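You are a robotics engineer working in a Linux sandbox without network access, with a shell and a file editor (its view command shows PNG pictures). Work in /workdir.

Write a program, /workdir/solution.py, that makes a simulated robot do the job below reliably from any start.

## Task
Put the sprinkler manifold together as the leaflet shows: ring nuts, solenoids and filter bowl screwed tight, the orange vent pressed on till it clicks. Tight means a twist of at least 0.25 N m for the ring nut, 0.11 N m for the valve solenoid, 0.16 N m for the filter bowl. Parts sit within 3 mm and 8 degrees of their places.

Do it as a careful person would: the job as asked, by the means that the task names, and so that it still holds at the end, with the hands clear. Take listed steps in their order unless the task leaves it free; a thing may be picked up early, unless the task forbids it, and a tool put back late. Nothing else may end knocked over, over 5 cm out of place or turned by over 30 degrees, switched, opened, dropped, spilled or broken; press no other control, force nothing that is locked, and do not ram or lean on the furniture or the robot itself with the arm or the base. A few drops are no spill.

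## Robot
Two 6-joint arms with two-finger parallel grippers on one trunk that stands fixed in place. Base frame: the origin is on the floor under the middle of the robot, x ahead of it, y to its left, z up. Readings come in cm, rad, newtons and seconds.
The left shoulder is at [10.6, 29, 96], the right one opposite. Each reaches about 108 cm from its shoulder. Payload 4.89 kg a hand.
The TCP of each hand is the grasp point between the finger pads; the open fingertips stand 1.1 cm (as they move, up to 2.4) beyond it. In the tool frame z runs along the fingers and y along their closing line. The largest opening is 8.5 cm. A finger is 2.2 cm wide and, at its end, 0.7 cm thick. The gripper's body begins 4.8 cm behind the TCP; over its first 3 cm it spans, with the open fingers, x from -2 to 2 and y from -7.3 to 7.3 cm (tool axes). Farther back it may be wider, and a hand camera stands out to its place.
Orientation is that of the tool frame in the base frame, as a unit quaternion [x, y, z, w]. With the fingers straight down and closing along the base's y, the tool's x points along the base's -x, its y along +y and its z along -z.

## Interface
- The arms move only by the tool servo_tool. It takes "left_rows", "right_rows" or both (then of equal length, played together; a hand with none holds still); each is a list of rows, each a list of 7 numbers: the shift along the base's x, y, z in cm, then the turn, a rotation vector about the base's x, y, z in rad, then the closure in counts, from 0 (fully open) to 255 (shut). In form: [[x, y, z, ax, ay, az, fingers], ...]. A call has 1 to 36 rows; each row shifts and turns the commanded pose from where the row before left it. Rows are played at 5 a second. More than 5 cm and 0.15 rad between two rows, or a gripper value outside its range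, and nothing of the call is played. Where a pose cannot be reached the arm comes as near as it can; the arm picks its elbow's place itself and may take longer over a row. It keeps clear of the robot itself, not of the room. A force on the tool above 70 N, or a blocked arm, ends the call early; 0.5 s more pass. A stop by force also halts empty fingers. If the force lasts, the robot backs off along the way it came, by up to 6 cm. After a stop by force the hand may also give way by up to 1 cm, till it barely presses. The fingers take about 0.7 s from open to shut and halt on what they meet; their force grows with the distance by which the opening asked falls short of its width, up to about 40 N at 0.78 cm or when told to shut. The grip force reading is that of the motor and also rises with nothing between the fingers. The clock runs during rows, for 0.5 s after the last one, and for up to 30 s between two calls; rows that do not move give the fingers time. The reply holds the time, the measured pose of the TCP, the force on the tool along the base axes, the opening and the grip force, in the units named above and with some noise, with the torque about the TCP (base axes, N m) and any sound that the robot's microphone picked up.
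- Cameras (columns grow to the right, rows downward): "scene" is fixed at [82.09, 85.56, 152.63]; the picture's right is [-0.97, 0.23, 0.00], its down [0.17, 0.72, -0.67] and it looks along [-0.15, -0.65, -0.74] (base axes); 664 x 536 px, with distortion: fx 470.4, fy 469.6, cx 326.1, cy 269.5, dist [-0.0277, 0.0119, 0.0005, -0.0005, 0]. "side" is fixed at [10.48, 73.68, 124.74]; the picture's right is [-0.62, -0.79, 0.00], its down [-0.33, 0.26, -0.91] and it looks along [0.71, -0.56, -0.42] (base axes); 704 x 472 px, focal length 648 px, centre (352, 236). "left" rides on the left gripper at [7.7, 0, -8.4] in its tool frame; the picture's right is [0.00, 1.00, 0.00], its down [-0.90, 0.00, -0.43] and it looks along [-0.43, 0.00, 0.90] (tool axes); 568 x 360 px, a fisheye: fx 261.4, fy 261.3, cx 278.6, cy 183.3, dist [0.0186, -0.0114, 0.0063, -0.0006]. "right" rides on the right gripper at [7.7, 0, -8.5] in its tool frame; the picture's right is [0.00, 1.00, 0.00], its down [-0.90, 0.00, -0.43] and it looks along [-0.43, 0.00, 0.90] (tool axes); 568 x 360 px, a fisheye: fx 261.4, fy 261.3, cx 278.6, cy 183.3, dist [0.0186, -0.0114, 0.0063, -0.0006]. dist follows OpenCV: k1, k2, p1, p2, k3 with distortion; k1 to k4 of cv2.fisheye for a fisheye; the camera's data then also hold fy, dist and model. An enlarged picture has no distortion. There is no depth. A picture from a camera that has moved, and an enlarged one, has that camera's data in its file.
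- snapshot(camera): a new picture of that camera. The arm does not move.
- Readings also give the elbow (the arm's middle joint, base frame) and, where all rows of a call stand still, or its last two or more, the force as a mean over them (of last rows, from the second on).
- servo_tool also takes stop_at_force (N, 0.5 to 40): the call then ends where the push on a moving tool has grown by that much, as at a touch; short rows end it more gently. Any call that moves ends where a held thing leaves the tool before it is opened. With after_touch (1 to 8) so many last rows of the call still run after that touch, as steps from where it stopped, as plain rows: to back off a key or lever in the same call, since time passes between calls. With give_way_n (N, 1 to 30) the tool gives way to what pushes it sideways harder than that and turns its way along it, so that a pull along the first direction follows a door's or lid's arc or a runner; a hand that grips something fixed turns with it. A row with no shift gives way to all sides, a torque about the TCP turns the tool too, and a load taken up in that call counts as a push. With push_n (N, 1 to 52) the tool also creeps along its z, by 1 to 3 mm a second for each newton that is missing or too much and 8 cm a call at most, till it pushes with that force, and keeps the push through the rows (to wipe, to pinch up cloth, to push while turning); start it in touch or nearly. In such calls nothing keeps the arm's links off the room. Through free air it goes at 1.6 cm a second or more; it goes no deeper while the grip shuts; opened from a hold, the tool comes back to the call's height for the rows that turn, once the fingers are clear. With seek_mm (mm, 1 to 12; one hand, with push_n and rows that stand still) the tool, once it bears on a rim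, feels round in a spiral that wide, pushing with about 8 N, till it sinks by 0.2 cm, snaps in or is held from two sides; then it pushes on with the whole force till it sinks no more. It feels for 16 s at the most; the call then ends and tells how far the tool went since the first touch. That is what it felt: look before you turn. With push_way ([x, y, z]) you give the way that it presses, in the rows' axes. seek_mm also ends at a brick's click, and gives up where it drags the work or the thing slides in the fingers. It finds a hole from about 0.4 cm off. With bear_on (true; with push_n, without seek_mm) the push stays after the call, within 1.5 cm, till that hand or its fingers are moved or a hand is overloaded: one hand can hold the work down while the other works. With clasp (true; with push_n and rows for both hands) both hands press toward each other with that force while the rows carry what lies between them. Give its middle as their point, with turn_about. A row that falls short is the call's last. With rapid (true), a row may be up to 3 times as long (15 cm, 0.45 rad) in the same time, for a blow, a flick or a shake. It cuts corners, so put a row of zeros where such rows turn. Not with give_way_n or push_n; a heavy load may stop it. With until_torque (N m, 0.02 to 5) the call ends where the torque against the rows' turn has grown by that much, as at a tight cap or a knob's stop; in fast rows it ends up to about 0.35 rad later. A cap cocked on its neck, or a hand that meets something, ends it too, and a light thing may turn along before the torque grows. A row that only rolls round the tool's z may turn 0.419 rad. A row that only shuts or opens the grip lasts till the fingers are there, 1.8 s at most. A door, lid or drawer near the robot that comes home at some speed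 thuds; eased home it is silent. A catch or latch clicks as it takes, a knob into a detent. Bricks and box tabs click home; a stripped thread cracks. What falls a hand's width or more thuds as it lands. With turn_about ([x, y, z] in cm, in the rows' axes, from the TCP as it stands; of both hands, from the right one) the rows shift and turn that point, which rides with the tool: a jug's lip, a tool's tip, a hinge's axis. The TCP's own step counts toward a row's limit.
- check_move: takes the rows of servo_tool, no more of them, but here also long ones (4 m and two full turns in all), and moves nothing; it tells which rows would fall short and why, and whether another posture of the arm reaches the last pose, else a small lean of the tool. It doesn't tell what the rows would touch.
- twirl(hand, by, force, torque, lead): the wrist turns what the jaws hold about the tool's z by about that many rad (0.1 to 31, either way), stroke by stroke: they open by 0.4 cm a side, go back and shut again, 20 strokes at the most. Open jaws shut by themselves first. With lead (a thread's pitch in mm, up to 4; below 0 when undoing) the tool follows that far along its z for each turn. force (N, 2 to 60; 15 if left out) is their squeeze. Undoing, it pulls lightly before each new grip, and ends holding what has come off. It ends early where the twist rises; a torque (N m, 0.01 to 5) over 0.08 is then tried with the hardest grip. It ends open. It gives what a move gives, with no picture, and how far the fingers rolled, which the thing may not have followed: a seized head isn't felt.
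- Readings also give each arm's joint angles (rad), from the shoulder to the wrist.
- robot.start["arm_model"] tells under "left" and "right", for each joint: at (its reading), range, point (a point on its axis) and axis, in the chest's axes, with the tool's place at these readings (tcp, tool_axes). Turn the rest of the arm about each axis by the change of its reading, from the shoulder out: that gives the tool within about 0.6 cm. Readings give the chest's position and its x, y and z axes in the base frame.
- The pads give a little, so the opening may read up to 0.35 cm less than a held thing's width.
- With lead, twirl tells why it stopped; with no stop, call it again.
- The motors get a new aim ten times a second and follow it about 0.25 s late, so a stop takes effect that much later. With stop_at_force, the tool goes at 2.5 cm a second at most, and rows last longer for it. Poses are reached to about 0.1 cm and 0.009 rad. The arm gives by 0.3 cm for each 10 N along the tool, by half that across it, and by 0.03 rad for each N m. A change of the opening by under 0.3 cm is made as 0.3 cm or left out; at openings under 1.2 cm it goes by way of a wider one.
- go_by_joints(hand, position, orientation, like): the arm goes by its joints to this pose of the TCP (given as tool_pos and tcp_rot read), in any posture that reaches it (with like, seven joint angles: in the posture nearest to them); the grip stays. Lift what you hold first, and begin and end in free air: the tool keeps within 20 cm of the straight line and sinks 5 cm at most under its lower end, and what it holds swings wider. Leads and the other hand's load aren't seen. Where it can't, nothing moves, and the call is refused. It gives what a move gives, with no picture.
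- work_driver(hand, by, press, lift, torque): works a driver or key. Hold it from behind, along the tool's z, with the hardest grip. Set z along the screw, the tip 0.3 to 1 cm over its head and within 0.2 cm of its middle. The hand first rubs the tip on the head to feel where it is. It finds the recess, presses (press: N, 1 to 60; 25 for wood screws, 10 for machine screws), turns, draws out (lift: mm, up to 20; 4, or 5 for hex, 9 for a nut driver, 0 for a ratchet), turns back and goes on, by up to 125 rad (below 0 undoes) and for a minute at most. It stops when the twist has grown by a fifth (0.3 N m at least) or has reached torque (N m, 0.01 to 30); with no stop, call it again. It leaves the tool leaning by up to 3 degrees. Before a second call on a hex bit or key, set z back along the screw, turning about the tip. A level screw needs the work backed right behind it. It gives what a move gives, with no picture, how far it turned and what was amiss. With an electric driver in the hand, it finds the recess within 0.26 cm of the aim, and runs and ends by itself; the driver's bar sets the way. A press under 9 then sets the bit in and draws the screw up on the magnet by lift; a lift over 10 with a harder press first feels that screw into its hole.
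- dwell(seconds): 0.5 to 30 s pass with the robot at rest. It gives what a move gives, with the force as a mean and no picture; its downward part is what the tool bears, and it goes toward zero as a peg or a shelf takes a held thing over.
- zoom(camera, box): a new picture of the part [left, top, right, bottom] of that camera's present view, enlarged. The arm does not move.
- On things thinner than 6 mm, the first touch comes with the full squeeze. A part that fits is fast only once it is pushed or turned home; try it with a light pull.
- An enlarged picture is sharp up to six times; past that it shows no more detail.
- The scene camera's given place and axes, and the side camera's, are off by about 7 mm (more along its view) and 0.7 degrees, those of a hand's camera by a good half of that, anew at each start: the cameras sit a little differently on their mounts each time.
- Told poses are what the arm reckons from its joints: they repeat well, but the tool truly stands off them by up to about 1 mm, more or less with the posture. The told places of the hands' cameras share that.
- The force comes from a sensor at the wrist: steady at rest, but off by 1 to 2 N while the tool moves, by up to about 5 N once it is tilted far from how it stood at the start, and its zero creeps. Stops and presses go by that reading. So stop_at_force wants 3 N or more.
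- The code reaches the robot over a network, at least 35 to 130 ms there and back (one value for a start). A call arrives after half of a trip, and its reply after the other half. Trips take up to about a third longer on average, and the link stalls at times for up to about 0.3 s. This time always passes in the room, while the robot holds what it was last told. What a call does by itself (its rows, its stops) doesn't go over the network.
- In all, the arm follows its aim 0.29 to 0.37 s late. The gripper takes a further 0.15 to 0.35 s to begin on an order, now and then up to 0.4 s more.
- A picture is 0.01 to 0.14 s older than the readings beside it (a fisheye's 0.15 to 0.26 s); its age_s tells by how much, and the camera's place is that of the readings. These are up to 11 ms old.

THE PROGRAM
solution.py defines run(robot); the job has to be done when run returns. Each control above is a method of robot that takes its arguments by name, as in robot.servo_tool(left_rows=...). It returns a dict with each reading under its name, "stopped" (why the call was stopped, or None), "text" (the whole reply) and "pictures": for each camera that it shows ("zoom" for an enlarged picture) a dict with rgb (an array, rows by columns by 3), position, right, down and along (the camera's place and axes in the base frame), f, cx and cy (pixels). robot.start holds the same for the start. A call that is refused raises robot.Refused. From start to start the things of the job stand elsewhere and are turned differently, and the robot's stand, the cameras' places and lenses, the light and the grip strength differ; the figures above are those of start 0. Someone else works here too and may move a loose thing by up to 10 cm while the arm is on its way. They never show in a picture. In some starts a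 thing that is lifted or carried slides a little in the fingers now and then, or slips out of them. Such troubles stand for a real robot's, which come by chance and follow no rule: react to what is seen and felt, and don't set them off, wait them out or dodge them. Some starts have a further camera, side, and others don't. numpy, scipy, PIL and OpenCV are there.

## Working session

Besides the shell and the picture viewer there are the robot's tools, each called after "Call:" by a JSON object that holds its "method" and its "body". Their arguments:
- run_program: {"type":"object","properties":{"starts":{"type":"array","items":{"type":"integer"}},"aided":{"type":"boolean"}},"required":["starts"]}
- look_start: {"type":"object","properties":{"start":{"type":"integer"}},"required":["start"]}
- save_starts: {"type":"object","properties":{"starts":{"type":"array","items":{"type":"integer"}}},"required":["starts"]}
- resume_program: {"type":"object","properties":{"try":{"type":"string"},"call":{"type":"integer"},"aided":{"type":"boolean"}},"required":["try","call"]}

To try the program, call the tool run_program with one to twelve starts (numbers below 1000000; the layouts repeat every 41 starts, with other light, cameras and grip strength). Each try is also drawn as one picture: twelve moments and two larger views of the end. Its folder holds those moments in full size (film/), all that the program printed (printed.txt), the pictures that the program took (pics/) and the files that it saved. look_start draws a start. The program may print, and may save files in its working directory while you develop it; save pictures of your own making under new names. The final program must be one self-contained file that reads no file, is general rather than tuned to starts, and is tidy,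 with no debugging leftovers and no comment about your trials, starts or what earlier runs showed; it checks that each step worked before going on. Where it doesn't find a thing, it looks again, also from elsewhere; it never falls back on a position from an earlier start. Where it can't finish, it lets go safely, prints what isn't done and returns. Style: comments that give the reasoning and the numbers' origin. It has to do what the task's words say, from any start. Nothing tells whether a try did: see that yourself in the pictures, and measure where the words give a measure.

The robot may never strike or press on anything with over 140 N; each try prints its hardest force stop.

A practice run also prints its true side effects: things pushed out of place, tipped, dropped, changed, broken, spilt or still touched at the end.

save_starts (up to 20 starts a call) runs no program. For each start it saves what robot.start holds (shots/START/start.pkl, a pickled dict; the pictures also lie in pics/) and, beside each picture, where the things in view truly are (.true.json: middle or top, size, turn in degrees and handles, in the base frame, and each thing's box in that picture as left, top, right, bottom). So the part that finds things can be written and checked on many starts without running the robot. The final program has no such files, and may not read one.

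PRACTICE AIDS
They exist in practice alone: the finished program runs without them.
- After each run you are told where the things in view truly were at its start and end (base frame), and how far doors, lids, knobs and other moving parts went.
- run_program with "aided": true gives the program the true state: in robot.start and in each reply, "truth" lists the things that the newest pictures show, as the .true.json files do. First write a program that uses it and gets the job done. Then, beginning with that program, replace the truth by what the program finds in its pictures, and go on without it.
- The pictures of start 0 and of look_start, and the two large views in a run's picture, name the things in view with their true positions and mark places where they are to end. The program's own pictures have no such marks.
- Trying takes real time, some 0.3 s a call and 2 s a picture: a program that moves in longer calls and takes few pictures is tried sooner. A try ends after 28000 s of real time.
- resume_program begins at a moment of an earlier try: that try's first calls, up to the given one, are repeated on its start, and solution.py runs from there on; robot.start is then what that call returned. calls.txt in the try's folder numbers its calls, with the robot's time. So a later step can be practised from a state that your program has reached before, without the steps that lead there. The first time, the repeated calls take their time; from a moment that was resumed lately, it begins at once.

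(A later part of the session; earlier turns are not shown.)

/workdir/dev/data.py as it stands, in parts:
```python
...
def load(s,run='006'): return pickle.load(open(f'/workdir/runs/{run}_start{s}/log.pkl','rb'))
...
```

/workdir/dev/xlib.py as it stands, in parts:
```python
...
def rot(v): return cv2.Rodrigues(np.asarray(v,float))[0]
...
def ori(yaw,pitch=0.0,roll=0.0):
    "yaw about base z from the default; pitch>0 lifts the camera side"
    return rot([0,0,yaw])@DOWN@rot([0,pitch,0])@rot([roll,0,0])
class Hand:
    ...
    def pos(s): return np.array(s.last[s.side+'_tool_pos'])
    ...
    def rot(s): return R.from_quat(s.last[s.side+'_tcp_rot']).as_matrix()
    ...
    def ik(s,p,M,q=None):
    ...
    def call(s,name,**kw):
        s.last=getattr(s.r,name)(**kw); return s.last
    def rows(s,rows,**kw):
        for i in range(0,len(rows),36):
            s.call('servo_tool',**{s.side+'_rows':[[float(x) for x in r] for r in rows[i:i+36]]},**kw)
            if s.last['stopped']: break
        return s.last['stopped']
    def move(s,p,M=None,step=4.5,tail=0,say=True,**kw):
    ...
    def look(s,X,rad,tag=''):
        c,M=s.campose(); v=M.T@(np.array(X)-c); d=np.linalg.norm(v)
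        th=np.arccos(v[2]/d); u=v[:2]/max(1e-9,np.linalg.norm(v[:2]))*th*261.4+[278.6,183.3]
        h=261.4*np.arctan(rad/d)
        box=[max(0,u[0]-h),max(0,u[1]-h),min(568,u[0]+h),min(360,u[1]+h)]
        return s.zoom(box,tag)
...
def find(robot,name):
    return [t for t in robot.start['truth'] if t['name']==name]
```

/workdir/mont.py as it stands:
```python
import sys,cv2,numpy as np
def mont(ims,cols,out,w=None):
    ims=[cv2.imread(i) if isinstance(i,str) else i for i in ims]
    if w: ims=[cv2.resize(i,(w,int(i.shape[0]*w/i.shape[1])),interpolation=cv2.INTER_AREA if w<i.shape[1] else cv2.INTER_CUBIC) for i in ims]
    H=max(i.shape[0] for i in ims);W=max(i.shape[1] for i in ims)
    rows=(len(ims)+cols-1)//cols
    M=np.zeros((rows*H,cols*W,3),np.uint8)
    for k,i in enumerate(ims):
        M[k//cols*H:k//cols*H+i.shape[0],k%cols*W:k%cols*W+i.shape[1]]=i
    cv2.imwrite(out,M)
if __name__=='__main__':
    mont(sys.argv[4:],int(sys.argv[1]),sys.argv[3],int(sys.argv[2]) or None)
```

```bash
cd /workdir && cat dev/fitparts.py dev/fitman.py dev/x3.py; python3 - <<'E'
import json,glob,pickle
d=json.load(open('shots/0/pics/000_scene.true.json'))
print({k:v for k,v in d.items() if k!='things'})
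for t in d['things'][:6]: print(t)
st=pickle.load(open('shots/0/start.pkl','rb'))
print(st.keys()); print(st['arm_model']['left'])
E
```

```text
import sys; sys.path.insert(0,'/workdir'); from geo import *; from data import *; from mont import mont
import geo; geo.GAM[0]=1.3
np.set_printoptions(precision=3,suppress=True,linewidth=200)
D={
'valve diaphragm':(2.0,dict(t=.3,s=.45,c=.1,h=2.0),lambda t,s,c,h:[(0,0),(1.85,0),(1.85,t),(s,t),(s,h-c),(s-c,h),(0,h)]),
'valve bonnet':(2.8,dict(p=1.9,a=.7,b=1.1,r=1.5,c=.2,h=2.8),lambda p,a,b,r,c,h:[(0,0),(p,0),(p,a),(2.35,a),(2.35,b),(r,b),(r,h-c),(r-c,h),(0,h)]),
'ring nut':(1.8,dict(r=2.85,i=1.6,t=.4,h=1.8,k=2.45),lambda r,i,t,h,k:[(k,0),(r,0),(r,h),(i,h),(i,h-t),(k,h-t)]),
'valve solenoid':(4.8,dict(s=.7,c=.1,a=1.,y0=3.3,y1=3.7,b=4.4,n=.28,h=4.8,r=1.27),lambda s,c,a,y0,y1,b,n,h,r:[(0,0),(s-c,0),(s,c),(s,a),(r,a),(r,y0),(r,y1),(r,b),(n,b),(n,h),(0,h)]),
'filter bowl':(6.7,dict(a=1.6,r=1.9,b=6.3,c=1.5,h=6.7,i=1.75,R=2.12),lambda a,r,b,c,h,i,R:[(i,0),(R,0),(R,a),(r,a),(r,b),(c,h),(0,h),(0,6),(i,6)]),
'air vent':(3.2,dict(r=1.25,a=2.2,b=2.8,c=1.0,h=3.2,i=.8),lambda r,a,b,c,h,i:[(i,0),(r,0),(r,a),(1.45,a),(1.45,b),(c,h),(0,h),(0,2),(i,2)]),
'filter screen':(5.8,dict(a=.6,m=.98,b=5.1,r=1.05,c=.15,h=5.8,R=1.1),lambda a,m,b,r,c,h,R:[(0,0),(R,0),(R,a),(m,a),(m,b),(r,b),(r,h-c),(r-c,h),(0,h)]),
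'bonnet spring':(2.2,dict(r=.8,i=.6,h=2.2),lambda r,i,h:[(i,0),(r,0),(r,h),(i,h)])}
def run(name,starts):
    H,par,prof=D[name]; K=list(par); out=[];dr=[]
    for s in starts:
        d=load(s)
        for t,es in parts(d):
            if t['name']!=name: continue
            vs=[V(e['pic']) for e in es]; C=np.array(t['centre'])
            def mk(F0):
                def build(x):
                    F=rot(F0@np.r_[x[3:5],0])@F0; p=dict(zip(K,x[8:])) if len(x)>8 else par
                    return [Lathe(prof(**p))],[(x[:3]+sg*x[5:8]-F[:,2]*H/2,F,v.p0,v.M0) for v,sg in zip(vs,(1,-1))]
                return build
            # centre from the blob of strong colour difference
            best=None; tl=np.radians(t['tilt'])
            x0=np.r_[C,np.zeros(5)]
            for az in ([0] if tl==0 else np.radians(t['yaw']+np.array([0,90,180,270])) if tl>1.2 else np.arange(6)*np.pi/3):
                F0=frame([np.sin(tl)*np.cos(az),np.sin(tl)*np.sin(az),np.cos(tl)])
                x,q,m=fit(mk(F0),x0,vs,(.7,.5,.4,.3,.2,.15,.1),[.5]*3+[.5 if tl else .02]*2+[.2]*3,step=0.25)
                if best is None or q>best[0]: best=q,x,F0,az
            q,x,F0,az=best; d2=[]
            x,q2,m=fit(mk(F0),np.r_[x,list(par.values())],vs,(.25,.2,.15,.1,.06,.04),[.5]*3+[.5]*2+[.15]*3+[.1]*len(K),step=0.12,draw=d2)
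            a=mk(F0)(x)[1][0][1][:,2]
            if '-v' in sys.argv: print(s,t['tilt'],t['yaw'],'az',np.degrees(np.arctan2(a[1],a[0])).round(),'tilt',np.degrees(np.arccos(a[2])).round(),round(q,2),round(q2,2),x[8:])
            out.append((q2,x[8:],d2[0],tl))
    out.sort(key=lambda o:-o[0]); good=out[:max(2,len(out)*2//3)]; X=np.array([o[1] for o in good])
    print(name,len(out),[round(float(o[0]),2) for o in good],{k:(round(float(a),3),round(float(b),2)) for k,a,b in zip(K,np.median(X,0),X.std(0))})
    return [good[0][2],max(good,key=lambda o:o[3]+o[0])[2]]
ims=[]
for n in D: ims+=run(n,[0,2,7,8,11,12] if n not in('air vent','filter screen') else [0,8,11,12,26])
mont([i[60:508,60:508] for i in ims],6,'tmp/m.png',300)
import sys; sys.path.insert(0,'/workdir'); from geo import *; from data import *; from mont import mont
import pickle
np.set_printoptions(precision=3,suppress=True,linewidth=200)
G=dict(bx=13.5,by=7.5,bz=1.8,xf=-9,xa=0,xb=9,yp=-2.4,ys=4.3,yn=4.3,vr=2.4,vz=5.8,vi=2.0,vf=4.8,fr=2.1,fs=5.0,fn=1.6,fz=6.0,fi=1.15,pr=1.15,pz=5.6,pi=0.7,qr=1.2,qz=5.2,nr=0.72,nz=7.0,tr=1.35,tz=3.4,orr=1.05,oy=-7.4,ar=0.75,cr=1.6,c0=12.0,c1=13.5,dr=1.6,d0=-11.8,d1=-13.5)
def man(g):
    g=type('g',(),g)
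    cyl=lambda r,a,b:[(0,a),(r,a),(r,b),(0,b)]
    S=[Box([-g.bx,-g.by,0],[g.bx,g.by,g.bz])]
    for x in (g.xa,g.xb):
        S+=[Lathe([(0,g.bz),(g.vr,g.bz),(g.vr,g.vz),(g.vi,g.vz),(g.vi,g.vf),(0,g.vf)],(x,g.yp,0)),
            Lathe([(0,g.bz),(g.pr,g.bz),(g.pr,g.pz),(g.pi,g.pz),(g.pi,4),(0,4)],(x,g.ys,0),skip=(4,)),
            Lathe(cyl(g.orr,g.oy,g.yp),(x,0,g.tz),(0,1,0))]
    S+=[Lathe([(0,g.bz),(g.fr,g.bz),(g.fr,g.fs),(g.fn,g.fs),(g.fn,g.fz),(g.fi,g.fz),(g.fi,4),(0,4)],(g.xf,g.yp,0),skip=(6,)),
        Lathe([(0,g.bz),(g.qr,g.bz),(g.qr,g.qz),(g.nr,g.qz),(g.nr,g.nz-0.15),(g.nr-0.15,g.nz),(0,g.nz)],(g.xf,g.yn,0)),
        Lathe([(0,g.d1),(g.dr,g.d1),(g.dr,g.d0),(g.tr,g.d0),(g.tr,g.c0),(g.cr,g.c0),(g.cr,g.c1),(0,g.c1)],(0,g.yp,g.tz),(1,0,0))]
    S+=[Lathe(cyl(g.ar,g.yp,g.ys),(x,0,g.tz),(0,1,0),skip=(1,2)) for x in (g.xf,g.xa,g.xb)]
    return S
if __name__=='__main__':
    from calib import calibrate
    try: G.update(pickle.load(open('tmp/G.pkl','rb')))
    except: pass
    out=[]
    for s in map(int,sys.argv[1:]):
        d=load(s); t=d['start']['truth'][0]
        pics=[e['pic'] for e in d['log'] if e['tag']=='cal' and e['side']=='left']; vs=[V(p) for p in pics]
        K=list(G)
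        def build(x):
            g=dict(zip(K,x[10:])) if len(x)>10 else G
            return man(g),[(np.r_[x[:2],x[2]],rot([0,0,x[3]]),v.p0+v.M0@x[4:7],v.M0@rot(x[7:10])) for v in vs]
        x0=np.r_[t['centre'][:2],74,np.radians(t['yaw']),np.zeros(6)]
        pr=[.1,.1,.005,.02,.5,.5,.5,.01,.01,.01]
        x,q,m=fit(build,x0,vs,(0.8,0.6,0.4,0.3,0.2),pr,step=0.3)
        dr=[]
        x,q,m=fit(build,np.r_[x,list(G.values())],vs,(0.3,0.2,0.15,0.1,0.07),pr+[0.2]*len(K),step=0.25,draw=dr)
        print(s,x[:10]-x0,q,m); out.append(x[10:])
    out=np.array(out); print({k:(round(float(a),2),round(float(b),2)) for k,a,b in zip(K,np.median(out,0),out.std(0))})
    pickle.dump(dict(zip(K,np.median(out,0))),open('tmp/G.pkl','wb'))
    mont(dr[:6],3,'tmp/m.png')
import sys
def run(robot):
    sys.stdout=open('log.txt','w')
    L=Hand(robot,'left');Rr=Hand(robot,'right')
    C=np.array(find(robot,'sprinkler manifold')[0]['centre'])
    side=[]
    def sidezoom(X,r,cam='side'):
        p=robot.start['pictures'][cam]; v=np.array([p['right'],p['down'],p['along']])@(np.array(X)-p['position'])
        u=v[:2]/v[2]*p['f']+[p['cx'],p['cy']]; h=r/v[2]*p['f']
        side.append(dict(pic=robot.zoom(camera=cam,box=[int(u[0]-h),int(u[1]-h),int(u[0]+h),int(u[1]+h)])['pictures']['zoom'],pos=L.pos,rot=L.rot,gap=L.gap))
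    if abs(C[0]-76.1)<0.2:
        L.move([63,32,79],ori(0),tail=1)
        for k in range(3): L.rows([[0]*7]*2); print('still',L.pos,L.last['left_tcp_rot'],L.force)
        for k in range(4): L.rows([[0.05,0,0,0,0,0,0]]+[[0]*7]); print('x+.05',L.pos,L.last['left_tcp_rot'])
        for k in range(4): L.rows([[-0.05,0,0,0,0,0,0]]+[[0]*7]); print('x-.05',L.pos,L.last['left_tcp_rot'])
        for k in range(4): L.rows([[0,0.5*(-1)**k,0,0,0,0,0]]+[[0]*7]); print('y+-.5',L.pos,L.last['left_tcp_rot'])
        for g in (0,50,100,140,170,200,220,255):
            L.move([63,32,77.2],ori(0),say=False); L.grip(g,3)
            L.rows([[0,0,-0.15,0,0,0,g]]*20,stop_at_force=3); print('  touch',L.pos,L.force,L.last['stopped'],L.last['time'])
            L.rows([[0]*6+[g]]*2); print('  rest',L.pos,L.force,L.gap)
        print(L.last['text'])
        L.move([63,32,80],ori(0)); 
        for g in (0,130,255):
            L.grip(g,3); L.zoom([150,150,410,360],'fingers')
        for g,yaw in ((0,-0.67),(130,-0.67),(230,-0.67),(0,0.9)):
            L.g=g; L.move([62,33,88],ori(yaw,-0.42 if yaw<0 else 0,0),tail=3); sidezoom([62,33,96],14)
    az=np.arctan2(*(C-L.P[0])[1::-1]); L.g=0
    L.move([68,30,100],ori(0))
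    for yaw,pitch,roll,d in [(az,-0.1,0,30),(az+1.4,0,0,29),(az+1.4,-0.55,0,27),(az,-0.6,0,27),(az-1.4,-0.55,0,27),(az-1.4,0,0,29)]:
        if not L.view(C,d,yaw,pitch,roll,tail=3): L.look(C,15,'cal')
    pickle.dump(dict(start={k:v for k,v in robot.start.items() if k!='pictures'},log=L.log+Rr.log,side=side),open('log.pkl','wb'))
    sys.stdout.flush()
{'time_s': 0.0}
{'name': 'sprinkler manifold', 'centre': [76.1, 17.9, 77.5], 'size': [27.0, 15.0, 7.0], 'yaw': -91.0, 'tilt': 0, 'foot_top_z': [74.0, 81.0], 'box': [237, 226, 326, 343]}
{'name': 'valve diaphragm', 'centre': [79.9, 38.9, 76.2], 'size': [3.7, 3.7, 2.0], 'yaw': 171.0, 'tilt': 0, 'foot_top_z': [75.2, 77.2], 'box': [266, 360, 287, 379]}
{'name': 'bonnet spring', 'centre': [78.1, 59.8, 74.8], 'size': [1.6, 1.6, 2.2], 'yaw': 179.0, 'tilt': 90, 'foot_top_z': [73.8, 75.8], 'box': [304, 475, 316, 492]}
{'name': 'valve bonnet', 'centre': [69.9, 53.6, 76.2], 'size': [4.7, 4.7, 2.8], 'yaw': 18.0, 'tilt': 32, 'foot_top_z': [73.4, 78.9], 'box': [336, 419, 362, 447]}
{'name': 'valve diaphragm', 'centre': [94.7, 41.5, 76.2], 'size': [3.7, 3.7, 2.0], 'yaw': -52.0, 'tilt': 0, 'foot_top_z': [75.2, 77.2], 'box': [184, 389, 207, 409]}
{'name': 'bonnet spring', 'centre': [97.0, 46.5, 75.1], 'size': [1.6, 1.6, 2.2], 'yaw': -147.0, 'tilt': 0, 'foot_top_z': [74.0, 76.2], 'box': [178, 422, 189, 436]}
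dict_keys(['stopped', 'text', 'time', 'left_tool_pos', 'left_tcp_rot', 'left_ft_force', 'left_moment', 'left_finger_gap', 'left_grasp_force', 'left_joint angles', 'left_elbow', 'right_tool_pos', 'right_tcp_rot', 'right_ft_force', 'right_moment', 'right_finger_gap', 'right_grasp_force', 'right_joint angles', 'right_elbow', 'chest position', 'chest axes', 'pictures', 'arm_model'])
{'at': [-0.33737, 0.18134, 0.0, 1.54776, 1.72962, 1.5701, -0.33755], 'range': [[-2.96706, 2.96706], [-1.65806, 1.95477], [0.0, 0.0], [0.03491, 2.86234], [-1.15192, 4.76475], [-2.96706, 2.96706], [-3.05433, 3.05433]], 'point': [[6.0, 42.0, 0.0], [10.57, 28.98, 0.0], [10.57, 28.98, 0.0], [13.47, 43.88, 41.8], [50.0, 56.69, 35.62], [54.2, 44.71, 35.62], [63.64, 48.01, 25.63]], 'axis': [[0.0, 0.0, -1.0], [-0.331, 0.9436, 0.0], [0.0, 0.0, 0.0], [-0.331, 0.9436, 0.0], [0.331, -0.9436, 0.0], [0.9436, 0.331, 0.0004], [-0.0007, 0.0005, 1.0]], 'slides': [False, False, False, False, False, False, False], 'tcp': [63.65, 48.0, 11.42], 'tool_axes': [[-1.0, 0.0003, -0.0007], [0.0003, 1.0, -0.0005], [0.0007, -0.0005, -1.0]]}
```

```bash
cd /workdir && cat > dev/x4lib.py <<'E'
import sys
np.set_printoptions(precision=2,suppress=True,linewidth=200)
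class X:
    def __init__(s,robot,man=None):
        sys.stdout=open('log.txt','w',buffering=1)
        s.r=robot
        if 'arm_model' not in robot.start: print('NO ARM MODEL',robot.start.keys())
        s.L=Hand(robot,'left'); s.R=Hand(robot,'right'); s.n=0
        if man is None:
            t=find(robot,'sprinkler manifold')[0]; man=(t['centre'][0],t['centre'][1],t['yaw'])
        s.C=np.array([man[0],man[1],74.]); s.yaw=np.radians(man[2])
        for h in (s.L,s.R): h.g=int(np.clip(255*(1-h.gap/8.52),0,255))
    def W(s,x,y,z): return s.C+rot([0,0,s.yaw])@[x,y,z]
    def truth(s,h,near=None,rad=6):
        r=s.r.snapshot(camera=h if isinstance(h,str) else h.side); out=[]
        for t in r.get('truth',[]):
            if near is None or np.linalg.norm(np.array(t['centre'][:2])-near[:2])<rad or 'manif' in t['name']:
                print('    T',t['name'],t['centre'],t.get('yaw'),t.get('tilt'),{k:v for k,v in t.items() if k not in('name','centre','yaw','tilt','box','size','foot_top_z')}); out.append(t)
        return out
    def say(s,h,tag):
        l=h.last; print(tag,'t',l['time'],h.pos,'F',h.force,'M',l[h.side+'_moment'],'gap',h.gap,'gf',l[h.side+'_grasp_force'],'|',l['stopped'],'|',[x for x in l['text'].split('\n') if x and not x.startswith(('time','left_','right_','chest'))])
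def tip(gap): return np.interp(gap,[0,1.11,1.83,2.85,3.84,5.25,6.84,8.52],[2.36,2.4,2.39,2.36,2.26,2.03,1.65,1.08])
def cnt(gap): return int(np.clip(255*(1-gap/8.52),0,255))
def go(h,p,M=None,**kw): return h.move(p,M,say=False,**kw)
def pick(x,h,c,ztip,w,yaw,pitch=0,g=255):
    M=ori(yaw,pitch); p=np.r_[c[:2],ztip]-M[:,2]*tip(w); h.g=cnt(w+2)
    go(h,np.r_[h.pos[:2],max(92,h.pos[2])]); go(h,np.r_[(p-M[:,2]*4)[:2],92],M); go(h,p-M[:,2]*4,M,tail=1); go(h,p,M,step=1,tail=1,stop_at_force=6); x.say(h,'at')
    h.g=g; h.rows([[0]*6+[g]]*2); x.say(h,'gripped'); go(h,p+[0,0,3],M,step=1.5); go(h,np.r_[p[:2],92],M); x.say(h,'lifted')
def lower(x,h,p,M,over=0.4,F=4):
    go(h,np.r_[p[:2],92],M); go(h,p+[0,0,3],M,tail=2); go(h,p+[0,0,2.5],M,tail=2); x.say(h,'above; goal %s'%p)
    h.rows([[0,0,-0.15,0,0,0,h.g]]*int((2.5+over)/0.15),stop_at_force=F); x.say(h,'lowered dz=%.2f'%(h.pos[2]-p[2]))
def release(x,h,by=0.8):
    h.g=cnt(h.gap+by); h.rows([[0]*6+[h.g]]*2); x.say(h,'opened'); go(h,h.pos+[0,0,5],step=1.5,tail=2)
E
cat > dev/x4.py <<'E'
def run(robot):
    x=X(robot); L,Rr=x.L,x.R; M=ori(0)
    A=x.W(0,-2.4,0)
    pick(x,L,[79.9,38.9],75.2+0.9,1.0,0)
    x.truth(L,L.pos)
    lower(x,L,A+[0,0,4.8+0.9+2.4],M); x.truth(L,A); release(x,L); x.truth(L,A); L.look(A+[0,0,6],5)
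    pick(x,L,[97,46.5],74+1.2,1.6,0)
    x.truth(L,L.pos)
    lower(x,L,A+[0,0,5.1+1.2+2.4],M); x.truth(L,A); release(x,L); x.truth(L,A); L.look(A+[0,0,6],5)
    pick(x,L,[83.6,51.7],75.2+1.4,3.0,0)
    x.truth(L,L.pos)
    lower(x,L,A+[0,0,5.3+1.4+2.36],M); x.truth(L,A); release(x,L); x.truth(L,A); L.look(A+[0,0,6],5)
    go(L,[70,40,100])
    pick(x,Rr,[76,-10.9],75.2+0.4,5.8,0)
    lower(x,Rr,np.array([66,3,74.4+tip(5.8)]),M); release(x,Rr,2); T=x.truth(Rr,Rr.pos,3); go(Rr,[60,-25,100])
    c=[t for t in T if t['name']=='ring nut'][0]['centre']
    pick(x,L,c,74.4,5.8,0)
    x.truth(L,L.pos)
    lower(x,L,A+[0,0,4.8+0.4+tip(5.8)],M); x.truth(L,A); L.look(A+[0,0,6],5)
    for k in range(3):
        L.call('twirl',hand='left',by=6.0,force=15,torque=0.3,lead=2); x.say(L,'twirl'); x.truth(L,A)
    L.look(A+[0,0,6],5)
E
cat dev/xlib.py dev/x4lib.py dev/x4.py > solution.py
```

```text
(no output)
```

Call:
{"method": "run_program", "body": {"starts": [0], "aided": true}}

```text
start 0: the program ran to its end; ended at 197 s after 86 calls; force stops 0; side effects: none; picture: runs/008_start0/film.png
truly, at the start (base frame, cm): sprinkler manifold middle [76.1, 17.9, 77.5], turned -91.0 degrees; valve diaphragm middle [79.9, 38.9, 76.2], turned 171.0 degrees; bonnet spring middle [78.1, 59.8, 74.8], turned 179.0 degrees; valve bonnet middle [69.9, 53.6, 76.2], turned 18.0 degrees; valve diaphragm middle [94.7, 41.5, 76.2], turned -52.0 degrees; bonnet spring middle [97.0, 46.5, 75.1], turned -147.0 degrees; valve bonnet middle [83.6, 51.7, 76.6], turned 16.0 degrees; filter screen middle [87.4, 57.4, 78.1], turned -55.0 degrees; ring nut middle [76.0, -10.9, 76.1], turned 27.0 degrees; valve solenoid middle [87.2, -11.5, 76.5], turned 1.0 degrees; ring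 nut middle [76.6, -20.7, 76.1], turned 82.0 degrees; valve solenoid middle [85.2, -0.5, 76.5], turned 85.0 degrees; filter bowl middle [91.0, -16.2, 78.5], turned -89.0 degrees; air vent middle [93.7, -8.3, 76.8], turned 97.0 degrees; parts board middle [83.0, 46.5, 75.0], turned -90.0 degrees; parts board middle [82.6, -10.8, 75.0], turned -89.0 degrees
truly, at the end (base frame, cm): sprinkler manifold middle [76.0, 17.9, 77.5], turned -91.0 degrees; valve diaphragm middle [73.6, 18.1, 80.1], turned 173.0 degrees; bonnet spring middle [78.1, 59.8, 74.8], turned 179.0 degrees; valve bonnet middle [69.9, 53.6, 76.2], turned 18.0 degrees; valve diaphragm middle [94.7, 41.5, 76.2], turned -52.0 degrees; bonnet spring middle [73.6, 18.1, 80.6], turned -143.0 degrees; valve bonnet middle [73.6, 18.0, 80.9], turned 16.0 degrees; filter screen middle [87.4, 57.4, 78.1], turned -55.0 degrees; ring nut middle [73.6, 18.0, 80.1], turned 18.0 degrees; valve solenoid middle [87.2, -11.5, 76.5], turned 1.0 degrees; ring nut middle [76.6, -20.7, 76.1], turned 82.0 degrees; valve solenoid middle [85.2, -0.5, 76.5], turned 85.0 degrees; filter bowl middle [91.0, -16.2, 78.5], turned -89.0 degrees; air vent middle [93.7, -8.3, 76.8], turned 97.0 degrees; parts board middle [83.0, 46.5, 75.0], turned -90.0 degrees; parts board middle [82.6, -10.8, 75.0], turned -89.0 degrees
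```

```bash
cd /workdir && cat runs/008_start0/log.txt | grep -v 'T sprinkler'; ls runs/008_start0 runs/008_start0/pics; tail -5 runs/008_start0/calls.txt
```

```text
at t 7.6 [79.98 38.82 78.47] F [0.1 0.  0.3] M [0.0, 0.01, 0.01] gap 3.0 gf 0.1 | None | ["left joints allow a turn about the tool's z of: [2.793, -3.142]"]
gripped t 9.3 [79.98 38.83 78.49] F [0.2 0.  0.9] M [0.02, 0.03, 0.0] gap 0.84 gf 40.1 | None | ["left joints allow a turn about the tool's z of: [2.793, -3.142]"]
lifted t 12.0 [79.88 38.88 91.96] F [-0.1 -0.3 -0.6] M [0.04, -0.01, -0.01] gap 0.84 gf 40.1 | None | ["left joints allow a turn about the tool's z of: [2.793, -3.142]"]
    T valve diaphragm [79.8, 38.9, 89.7] 171.0 1 {}
above; goal [73.7  17.94 82.1 ] t 16.7 [73.62 17.95 84.52] F [ 0.2 -0.4  0.2] M [0.06, 0.03, 0.01] gap 0.84 gf 39.9 | None | ["left joints allow a turn about the tool's z of: [3.142, -2.793]"]
lowered dz=1.13 t 19.7 [73.71 17.93 83.23] F [ 0.3  0.  -0.1] M [0.01, 0.04, -0.01] gap 0.84 gf 39.5 | stopped in row 12 (left hand): the force on the tool changed by as much as was asked; the commanded pose now lies on the row's line, as far along as the tool got | ["left joints allow a turn about the tool's z of: [3.142, -2.793]", "stopped in row 12 (left hand): the force on the tool changed by as much as was asked; the commanded pose now lies on the row's line, as far along as the tool got"]
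    T valve diaphragm [73.6, 18.0, 81.0] 172.0 1 {}
opened t 21.4 [73.71 17.93 83.24] F [ 0.3  0.1 -0.5] M [-0.01, 0.06, 0.0] gap 1.68 gf 0.0 | None | ["left joints allow a turn about the tool's z of: [3.142, -2.793]"]
    T valve diaphragm [73.6, 18.0, 80.1] 173.0 0 {}
UNREACHABLE [97.  46.5 92. ]
at t 30.4 [96.97 46.53 77.57] F [ 0.1 -0.7  0.6] M [0.09, 0.01, 0.02] gap 3.6 gf 0.1 | None | ["left joints allow a turn about the tool's z of: [2.793, -3.142]"]
gripped t 32.1 [96.97 46.53 77.58] F [ 0.1 -0.6  0.4] M [0.08, 0.0, 0.0] gap 1.59 gf 40.1 | None | ["left joints allow a turn about the tool's z of: [2.793, -3.142]"]
UNREACHABLE [97.  46.5 92. ]
lifted t 33.5 [97.05 46.46 80.62] F [ 0.1 -0.3 -0.2] M [0.06, 0.01, 0.0] gap 1.59 gf 40.0 | None | ["left joints allow a turn about the tool's z of: [2.793, -3.142]"]
    T valve diaphragm [94.7, 41.5, 76.2] -52.0 0 {}
    T bonnet spring [97.1, 46.5, 78.1] -147.0 0 {}
above; goal [73.7  17.94 82.7 ] t 39.0 [73.71 17.95 85.23] F [-0.1 -0.4 -0.1] M [0.08, -0.02, 0.01] gap 1.59 gf 39.7 | None | ["left joints allow a turn about the tool's z of: [3.142, -2.793]"]
lowered dz=1.76 t 41.3 [73.7  17.95 84.46] F [-0.2 -0.5  0.2] M [0.06, -0.03, 0.01] gap 1.59 gf 40.3 | stopped in row 8 (left hand): the force on the tool changed by as much as was asked; the commanded pose now lies on the row's line, as far along as the tool got | ["left joints allow a turn about the tool's z of: [3.142, -2.793]", "stopped in row 8 (left hand): the force on the tool changed by as much as was asked; the commanded pose now lies on the row's line, as far along as the tool got"]
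    T valve diaphragm [73.7, 18.0, 80.1] 173.0 0 {}
    T bonnet spring [73.7, 18.0, 82.0] -147.0 0 {}
opened t 43.0 [73.7  17.95 84.48] F [-0.1 -0.4 -0.1] M [0.07, -0.02, 0.0] gap 2.4 gf 0.1 | None | ["left joints allow a turn about the tool's z of: [3.142, -2.793]"]
    T valve diaphragm [73.7, 18.0, 80.1] 173.0 0 {}
    T bonnet spring [73.7, 18.0, 80.6] -143.0 0 {}
at t 53.1 [83.65 51.72 78.92] F [-0.1 -0.3  0.3] M [0.04, -0.02, 0.01] gap 5.01 gf 0.1 | None | ["left joints allow a turn about the tool's z of: [2.618, -3.316]"]
gripped t 55.1 [83.65 51.71 78.95] F [-0.4 -0.1  0.6] M [-0.02, -0.07, 0.0] gap 2.97 gf 40.3 | None | ["left joints allow a turn about the tool's z of: [2.618, -3.316]"]
lifted t 57.6 [83.61 51.72 92.01] F [-0.3 -0.3 -0.4] M [0.05, -0.04, -0.02] gap 2.97 gf 39.6 | None | ["left joints allow a turn about the tool's z of: [2.618, -3.316]"]
    T valve bonnet [83.5, 51.8, 89.7] 16.0 0 {}
    T parts board [83.0, 46.5, 75.0] -90.0 0 {}
above; goal [73.7  17.94 83.06] t 62.9 [73.7  17.97 85.55] F [-0.1 -0.1  0.1] M [0.02, -0.04, 0.0] gap 2.97 gf 39.6 | None | ["left joints allow a turn about the tool's z of: [3.142, -2.793]"]
lowered dz=0.77 t 66.4 [73.72 17.89 83.83] F [-0.1 -1.  -0.8] M [-0.02, 0.0, 0.0] gap 2.97 gf 40.0 | stopped in row 15 (left hand): the force on the tool changed by as much as was asked; the commanded pose now lies on the row's line, as far along as the tool got | ["left joints allow a turn about the tool's z of: [3.142, -2.793]", "stopped in row 15 (left hand): the force on the tool changed by as much as was asked; the commanded pose now lies on the row's line, as far along as the tool got"]
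    T valve diaphragm [73.7, 18.0, 80.1] 173.0 0 {}
    T bonnet spring [73.7, 18.0, 80.6] -143.0 0 {}
    T valve bonnet [73.7, 18.0, 81.5] 16.0 0 {}
opened t 68.0 [73.71 17.94 83.87] F [-0.5 -0.4  0.1] M [0.06, -0.07, -0.01] gap 3.84 gf 0.1 | None | ["left joints allow a turn about the tool's z of: [3.142, -2.793]"]
    T valve diaphragm [73.7, 18.0, 80.1] 173.0 0 {}
    T bonnet spring [73.7, 18.0, 80.6] -143.0 0 {}
    T valve bonnet [73.7, 17.9, 80.9] 17.0 0 {}
at t 79.5 [ 76.07 -10.92  77.43] F [0.1 0.3 0.3] M [-0.04, -0.01, 0.0] gap 7.8 gf 0.1 | None | ["right joints allow a turn about the tool's z of: [2.793, -3.142]"]
gripped t 81.9 [ 76.07 -10.92  77.46] F [0.2 0.1 0.4] M [-0.01, -0.01, 0.0] gap 5.79 gf 39.8 | None | ["right joints allow a turn about the tool's z of: [2.793, -3.142]"]
lifted t 84.6 [ 75.99 -10.9   91.98] F [ 0.6  0.  -0.5] M [0.0, 0.1, -0.04] gap 5.79 gf 39.9 | None | ["right joints allow a turn about the tool's z of: [2.793, -3.142]"]
above; goal [66.   3.  76.3] t 89.3 [66.    3.03 78.84] F [ 0.2 -0.6  0.1] M [0.06, 0.03, -0.01] gap 5.79 gf 39.6 | None | ["right joints allow a turn about the tool's z of: [2.443, -3.491]"]
lowered dz=-0.04 t 93.9 [66.    3.01 76.26] F [-0.4 -0.3  1.2] M [0.07, -0.03, -0.01] gap 5.79 gf 39.8 | stopped in row 19 (right hand): the force on the tool changed by as much as was asked; the commanded pose now lies on the row's line, as far along as the tool got | ["right joints allow a turn about the tool's z of: [2.443, -3.491]", "stopped in row 19 (right hand): the force on the tool changed by as much as was asked; the commanded pose now lies on the row's line, as far along as the tool got"]
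opened t 95.5 [66.    3.01 76.26] F [ 0.2 -0.2  0.5] M [0.06, 0.03, -0.01] gap 7.89 gf 0.0 | None | ["right joints allow a turn about the tool's z of: [2.443, -3.491]"]
    T ring nut [66.0, 2.9, 74.9] 26.0 0 {}
at t 109.7 [65.97  2.92 76.33] F [-0.5 -0.4  0.3] M [0.06, -0.07, 0.01] gap 7.83 gf 0.0 | None | ["left joints allow a turn about the tool's z of: [3.316, -2.618]"]
gripped t 112.1 [65.97  2.91 76.35] F [-0.4 -0.5  0.5] M [0.08, -0.06, 0.01] gap 5.76 gf 39.9 | None | ["left joints allow a turn about the tool's z of: [3.316, -2.618]"]
lifted t 114.6 [66.01  2.83 91.96] F [ 0.  -0.3 -0.8] M [0.05, 0.0, -0.02] gap 5.76 gf 39.8 | None | ["left joints allow a turn about the tool's z of: [3.316, -2.618]"]
    T ring nut [66.0, 2.9, 90.6] 26.0 1 {}
above; goal [73.7  17.94 81.1 ] t 119.1 [73.65 17.98 83.61] F [-0.4  0.   0. ] M [0.0, -0.06, 0.0] gap 5.76 gf 39.8 | None | ["left joints allow a turn about the tool's z of: [3.142, -2.793]"]
lowered dz=1.04 t 122.0 [73.68 17.92 82.14] F [-0.3 -0.4  0.3] M [0.03, -0.01, 0.0] gap 5.76 gf 39.8 | stopped in row 12 (left hand): the force on the tool changed by as much as was asked; the commanded pose now lies on the row's line, as far along as the tool got | ["left joints allow a turn about the tool's z of: [3.142, -2.793]", "stopped in row 12 (left hand): the force on the tool changed by as much as was asked; the commanded pose now lies on the row's line, as far along as the tool got"]
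    T valve diaphragm [73.6, 18.0, 80.1] 173.0 0 {}
    T bonnet spring [73.7, 18.1, 80.6] -143.0 0 {}
    T valve bonnet [73.7, 18.0, 80.9] 17.0 0 {}
    T ring nut [73.6, 18.0, 80.7] 26.0 0 {}
twirl t 152.1 [73.64 17.91 81.91] F [-0.3 -0.3 -0.2] M [0.04, -0.05, 0.0] gap 7.17 gf 0.1 | None | ['fingers rolled: 6.004', 'strokes: 4']
    T valve diaphragm [73.6, 18.0, 80.1] 173.0 0 {}
    T bonnet spring [73.7, 18.1, 80.6] -143.0 0 {}
    T valve bonnet [73.7, 18.0, 80.9] 17.0 0 {}
    T ring nut [73.6, 18.0, 80.4] 43.0 0 {}
twirl t 173.2 [73.61 17.95 81.69] F [ 0.3 -0.1 -0.2] M [0.01, 0.04, 0.0] gap 7.17 gf 0.1 | None | ['fingers rolled: 6.004', 'strokes: 3']
    T valve diaphragm [73.6, 18.0, 80.1] 173.0 0 {}
    T bonnet spring [73.7, 18.1, 80.6] -143.0 0 {}
    T valve bonnet [73.6, 18.0, 80.9] 17.0 0 {}
    T ring nut [73.6, 18.0, 80.1] 58.0 0 {}
twirl t 197.0 [73.56 17.99 81.73] F [ 0.  -0.3 -0.1] M [0.05, 0.0, 0.0] gap 7.17 gf 0.0 | the twist at the wrist rose to the torque asked for | ['fingers rolled: 0.489', 'strokes: 2', 'stopped: the twist at the wrist rose to the torque asked for']
    T valve diaphragm [73.6, 18.1, 80.1] 173.0 0 {}
    T bonnet spring [73.6, 18.1, 80.6] -143.0 0 {}
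    T valve bonnet [73.6, 18.0, 80.9] 16.0 0 {}
    T ring nut [73.6, 18.0, 80.1] 18.0 0 {}
runs/008_start0:
calls.txt
film
film.png
log.txt
pics
printed.txt
solution.py

runs/008_start0/pics:
000_left.json
000_left.png
000_right.json
000_right.png
000_scene.json
000_scene.png
000_side.json
000_side.png
010_left.json
010_left.png
016_left.json
016_left.png
020_left.json
020_left.png
021_zoom.json
021_zoom.png
028_left.json
028_left.png
035_left.json
035_left.png
038_left.json
038_left.png
039_zoom.json
039_zoom.png
049_left.json
049_left.png
056_left.json
056_left.png
059_left.json
059_left.png
060_zoom.json
060_zoom.png
079_right.json
079_right.png
091_left.json
091_left.png
097_left.json
097_left.png
098_zoom.json
098_zoom.png
101_left.json
101_left.png
104_left.json
104_left.png
107_left.json
107_left.png
108_zoom.json
108_zoom.png
82 173.2 s twirl
83 173.3 s snapshot
84 197.0 s twirl
85 197.1 s snapshot
86 197.2 s zoom
```

```bash
cd /workdir && P=runs/008_start0/pics; python3 mont.py 3 480 tmp/m.png $P/010_left.png $P/049_left.png $P/091_left.png $P/021_zoom.png $P/060_zoom.png $P/108_zoom.png; python3 - <<'E'
import pickle
for s in range(0,28,3):
    st=pickle.load(open(f'shots/{s}/start.pkl','rb')); print(st['chest position'],st['chest axes'][0],st['chest axes'][2],st['arm_model']['left']['point'][0],st['arm_model']['right']['point'][0])
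E
```

```text
[-0.01, 0.0, 95.99] [1.0, 0.0004, 0.0] [0.0, 0.0, 1.0] [6.0, 42.0, 0.0] [6.0, -42.0, 0.0]
[-0.01, -0.01, 96.0] [1.0, 0.0004, 0.0] [0.0, 0.0, 1.0] [6.0, 42.0, 0.0] [6.0, -42.0, 0.0]
[-0.0, 0.01, 96.0] [1.0, 0.0, 0.0] [0.0, 0.0, 1.0] [6.0, 42.0, 0.0] [6.0, -42.0, 0.0]
[0.02, -0.0, 96.0] [1.0, 0.0004, 0.0] [0.0, 0.0, 1.0] [6.0, 42.0, 0.0] [6.0, -42.0, 0.0]
[-0.0, -0.02, 96.01] [1.0, 0.0, 0.0] [0.0, 0.0, 1.0] [6.0, 42.0, 0.0] [6.0, -42.0, 0.0]
[0.0, -0.02, 96.0] [1.0, 0.0, 0.0] [0.0, 0.0, 1.0] [6.0, 42.0, 0.0] [6.0, -42.0, 0.0]
[-0.01, -0.02, 96.0] [1.0, 0.0, 0.0] [0.0, 0.0, 1.0] [6.0, 42.0, 0.0] [6.0, -42.0, 0.0]
[-0.01, -0.0, 96.01] [1.0, 0.0, 0.0] [0.0, 0.0, 1.0] [6.0, 42.0, 0.0] [6.0, -42.0, 0.0]
[-0.01, -0.01, 96.01] [1.0, 0.0, 0.0] [0.0, 0.0, 1.0] [6.0, 42.0, 0.0] [6.0, -42.0, 0.0]
[-0.0, 0.01, 96.0] [1.0, 0.0, 0.0] [0.0, 0.0, 1.0] [6.0, 42.0, 0.0] [6.0, -42.0, 0.0]
```

View /workdir/tmp/m.png

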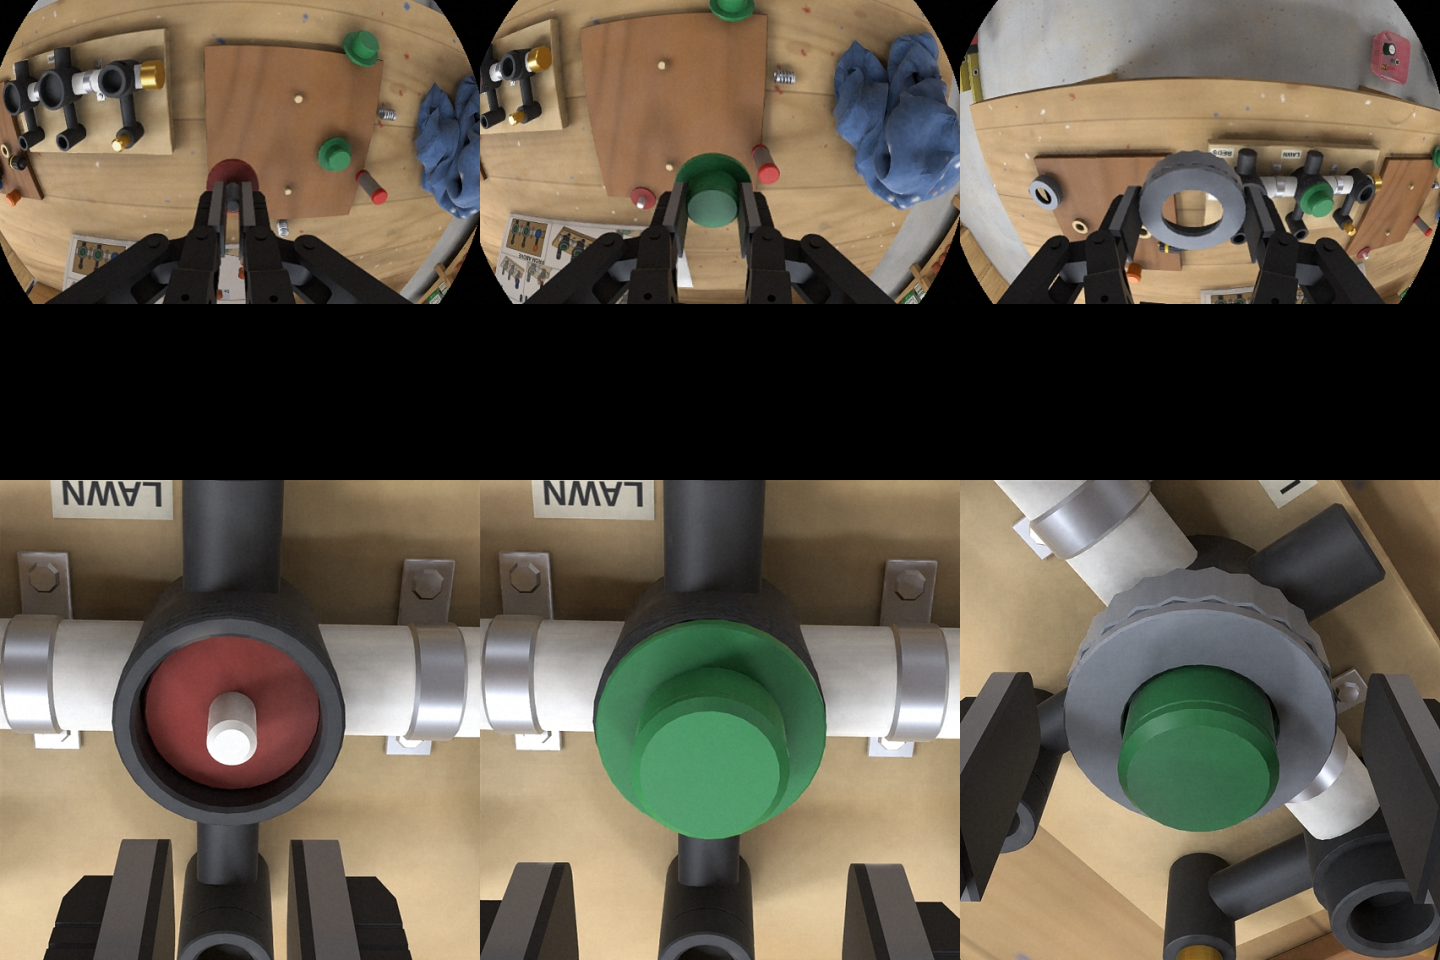

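```bash
cd /workdir && cat > dev/truths.py <<'E'
import json,glob,pickle,numpy as np
def truth(s):
    T={}
    for f in glob.glob(f'/workdir/shots/{s}/pics/*.true.json'):
        for t in json.load(open(f))['things']:
            if 'size' in t: T[(t['name'],tuple(t['centre']))]=t
    return list(T.values())
E
cd dev && python3 - <<'E'
from truths import *
exec(open('xlib.py').read())
class Rb: start=pickle.load(open('../shots/0/start.pkl','rb'))
L=Hand(Rb,'left')
for z in (77,80,83,86,89,92,96,100):
    r=85
    while L.ik(np.array([6+r,42,z]),ori(0),np.array([-.13,1.3,.4,1.7,1.57,0])) is not None: r+=0.1
    print(z,round(r,1),end='; ')
print()
for s in range(28):
    T=truth(s); m=[t for t in T if 'manif' in t['name']][0]; C=np.array(m['centre']); F=rot([0,0,np.radians(m['yaw'])])
    S=np.array([C+F@[x,y,0] for x in(-9,0,9) for y in (-2.4,4.2)])
    dl=np.linalg.norm(S[:,:2]-[6,42],axis=1); dr=np.linalg.norm(S[:,:2]-[6,-42],axis=1)
    far=max((np.hypot(t['centre'][0]-6,abs(t['centre'][1])-42 if abs(t['centre'][1])>20 or t['centre'][1]<0 else t['centre'][1]+42),t['name'],t['centre'],t['tilt']) for t in T if 'manif' not in t['name'])
    print(s,C[:2],m['yaw'],dl.max().round(1),dr[dl.argmax()].round(1),'far',round(far[0],1),far[1:],len(T))
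E
```

```text
77 92.5; 80 92.3; 83 91.9; 86 91.4; 89 90.9; 92 90.2; 96 89.0; 100 87.7; 
0 [76.1 17.9] -91.0 81.2 89.9 far 94.0 ('air vent', [93.7, -8.3, 76.8], 0) 16
1 [81.2 21.6] -165.0 87.8 105.1 far 95.3 ('air vent', [94.6, -6.8, 76.8], 0) 16
2 [78.3 19. ] -18.0 85.0 103.1 far 93.5 ('air vent', [92.7, -7.0, 76.8], 0) 16
3 [86.  19.7] -86.0 90.3 100.0 far 94.4 ('air vent', [91.9, -2.9, 76.8], 0) 16
4 [77.8 14. ] -76.0 85.8 91.8 far 98.6 ('air vent', [100.0, -12.1, 75.6], 0) 16
5 [81.5 18.1] -88.0 86.5 95.0 far 97.5 ('filter bowl', [100.4, -17.7, 76.6], 108) 16
6 [81.4 18.4] -88.0 86.2 95.1 far 97.9 ('filter bowl', [100.6, -16.8, 76.0], 94) 16
7 [84.2 22. ] -83.0 88.2 100.3 far 101.0 ('air vent', [99.3, -3.2, 75.6], 0) 16
8 [79.8 17.5] 166.0 87.1 97.4 far 98.6 ('filter bowl', [100.6, -14.3, 76.0], 94) 15
9 [80.6 17.6] -169.0 88.4 101.8 far 94.0 ('air vent', [93.7, -8.1, 76.8], 0) 16
10 [80.6 19.8] -30.0 87.6 104.2 far 94.6 ('air vent', [91.2, -0.9, 76.8], 0) 15
11 [82.4 19.1] 162.0 88.8 105.0 far 98.1 ('air vent', [98.2, -8.5, 75.6], 0) 15
12 [81.5 14.7] -11.0 89.6 99.0 far 97.4 ('filter bowl', [99.3, -14.0, 76.0], 94) 15
13 [81.8 14.5] -169.0 90.5 101.1 far 98.8 ('air vent', [99.3, -9.4, 75.6], 0) 16
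14 [81.6 18.3] -62.0 88.6 99.6 far 93.3 ('valve diaphragm', [99.2, 46.3, 75.0], 0) 16
15 [83.2 12.2] -91.0 90.1 92.9 far 95.9 ('air vent', [95.7, -8.1, 76.8], 0) 15
16 [82.9 19. ] -25.0 89.8 106.1 far 97.8 ('filter bowl', [100.5, -16.8, 76.0], 94) 16
17 [77.4 20.6] 177.0 84.3 98.9 far 95.0 ('air vent', [93.5, -5.0, 76.8], 0) 15
18 [78.6 16.3] 2.0 86.3 99.2 far 95.8 ('filter bowl', [97.7, -14.3, 76.7], 109) 15
19 [82.3 18.5] -95.0 86.2 94.7 far 100.7 ('filter bowl', [96.8, 1.6, 76.0], 94) 16
20 [82.4 15.2] 9.0 90.1 102.5 far 97.1 ('air vent', [98.8, -13.5, 75.6], 0) 15
21 [82.3 28. ] 175.0 87.0 106.9 far 93.4 ('filter bowl', [94.3, -11.7, 77.0], 89) 16
22 [78. 23.] 2.0 83.8 102.6 far 99.9 ('filter bowl', [94.9, 3.5, 76.0], 94) 15
23 [83.  16.8] 28.0 89.1 105.4 far 98.7 ('air vent', [96.6, -2.8, 75.6], 0) 16
24 [83.2 21.5] -7.0 89.1 104.7 far 100.2 ('air vent', [101.2, -10.7, 75.6], 0) 16
25 [82.8 17.7] 13.0 89.6 104.6 far 94.6 ('air vent', [90.5, 0.5, 76.8], 0) 16
26 [77.8 26.8] 0.0 82.7 104.6 far 105.7 ('air vent', [97.0, 11.7, 75.4], 85) 16
27 [80.9 19.2] 27.0 86.6 105.1 far 99.2 ('air vent', [100.7, -12.4, 75.6], 0) 16
```

```bash
cd /workdir
cd dev && sed -e "s/^ims=\[\]/ims=[]; run('valve solenoid',[0,2]); run('filter bowl',[2,8]); run('valve bonnet',[0,2]); sys.exit()/" fitparts.py > /tmp/fp.py && PYTHONPATH=. python3 /tmp/fp.py -v
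```

```text
Traceback (most recent call last):
  File "/tmp/fp.py", line 1, in <module>
    import sys; sys.path.insert(0,'/workdir'); from geo import *; from data import *; from mont import mont
                                               ^^^^^^^^^^^^^^^^^
  File "/workdir/dev/geo.py", line 1, in <module>
    import numpy as np, cv2
ModuleNotFoundError: No module named 'cv2'
```

```bash
cd /workdir/dev && echo $PYTHONPATH; cp /tmp/fp.py fp_tmp.py && python3 fp_tmp.py -v; rm fp_tmp.py
```

```text
0 90 1.0 az 174.0 tilt 87.0 0.35 0.52 [0.702 0.147 1.096 3.139 3.621 4.365 0.298 4.822 1.297]
0 90 85.0 az -95.0 tilt 88.0 0.33 0.55 [0.701 0.11  1.08  3.139 3.654 4.38  0.298 4.888 1.311]
2 90 -64.0 az 116.0 tilt 90.0 0.48 0.68 [0.682 0.147 0.999 3.418 3.764 4.396 0.235 4.745 1.258]
2 90 -118.0 az 152.0 tilt 90.0 0.48 0.62 [0.728 0.004 0.913 3.398 3.642 4.305 0.326 4.76  1.288]
valve solenoid 4 [0.68, 0.62] {'s': (0.705, 0.02), 'c': (0.076, 0.07), 'a': (0.956, 0.04), 'y0': (3.408, 0.01), 'y1': (3.703, 0.06), 'b': (4.351, 0.05), 'n': (0.281, 0.05), 'h': (4.753, 0.01), 'r': (1.273, 0.02)}
2 94 96.0 az 96.0 tilt 94.0 0.58 0.71 [1.521 1.843 6.258 1.437 6.654 1.835 2.125]
8 94 163.0 az 163.0 tilt 94.0 0.58 0.8 [1.592 1.878 6.297 1.463 6.699 1.75  2.16 ]
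filter bowl 2 [0.8, 0.71] {'a': (1.557, 0.04), 'r': (1.86, 0.02), 'b': (6.278, 0.02), 'c': (1.45, 0.01), 'h': (6.676, 0.02), 'i': (1.792, 0.04), 'R': (2.142, 0.02)}
0 32 18.0 az -179.0 tilt 32.0 0.77 0.93 [1.9   0.578 1.125 1.525 0.206 2.883]
0 0 16.0 az -90.0 tilt 0.0 0.75 0.94 [1.9   0.729 1.031 1.498 0.201 2.839]
2 0 -135.0 az -124.0 tilt 0.0 0.77 0.94 [1.9   0.727 1.029 1.498 0.201 2.842]
2 23 170.0 az 90.0 tilt 23.0 0.82 0.96 [1.854 0.704 1.007 1.501 0.202 2.813]
valve bonnet 4 [0.96, 0.94] {'p': (1.877, 0.02), 'a': (0.716, 0.01), 'b': (1.018, 0.01), 'r': (1.499, 0.0), 'c': (0.202, 0.0), 'h': (2.828, 0.01)}
```

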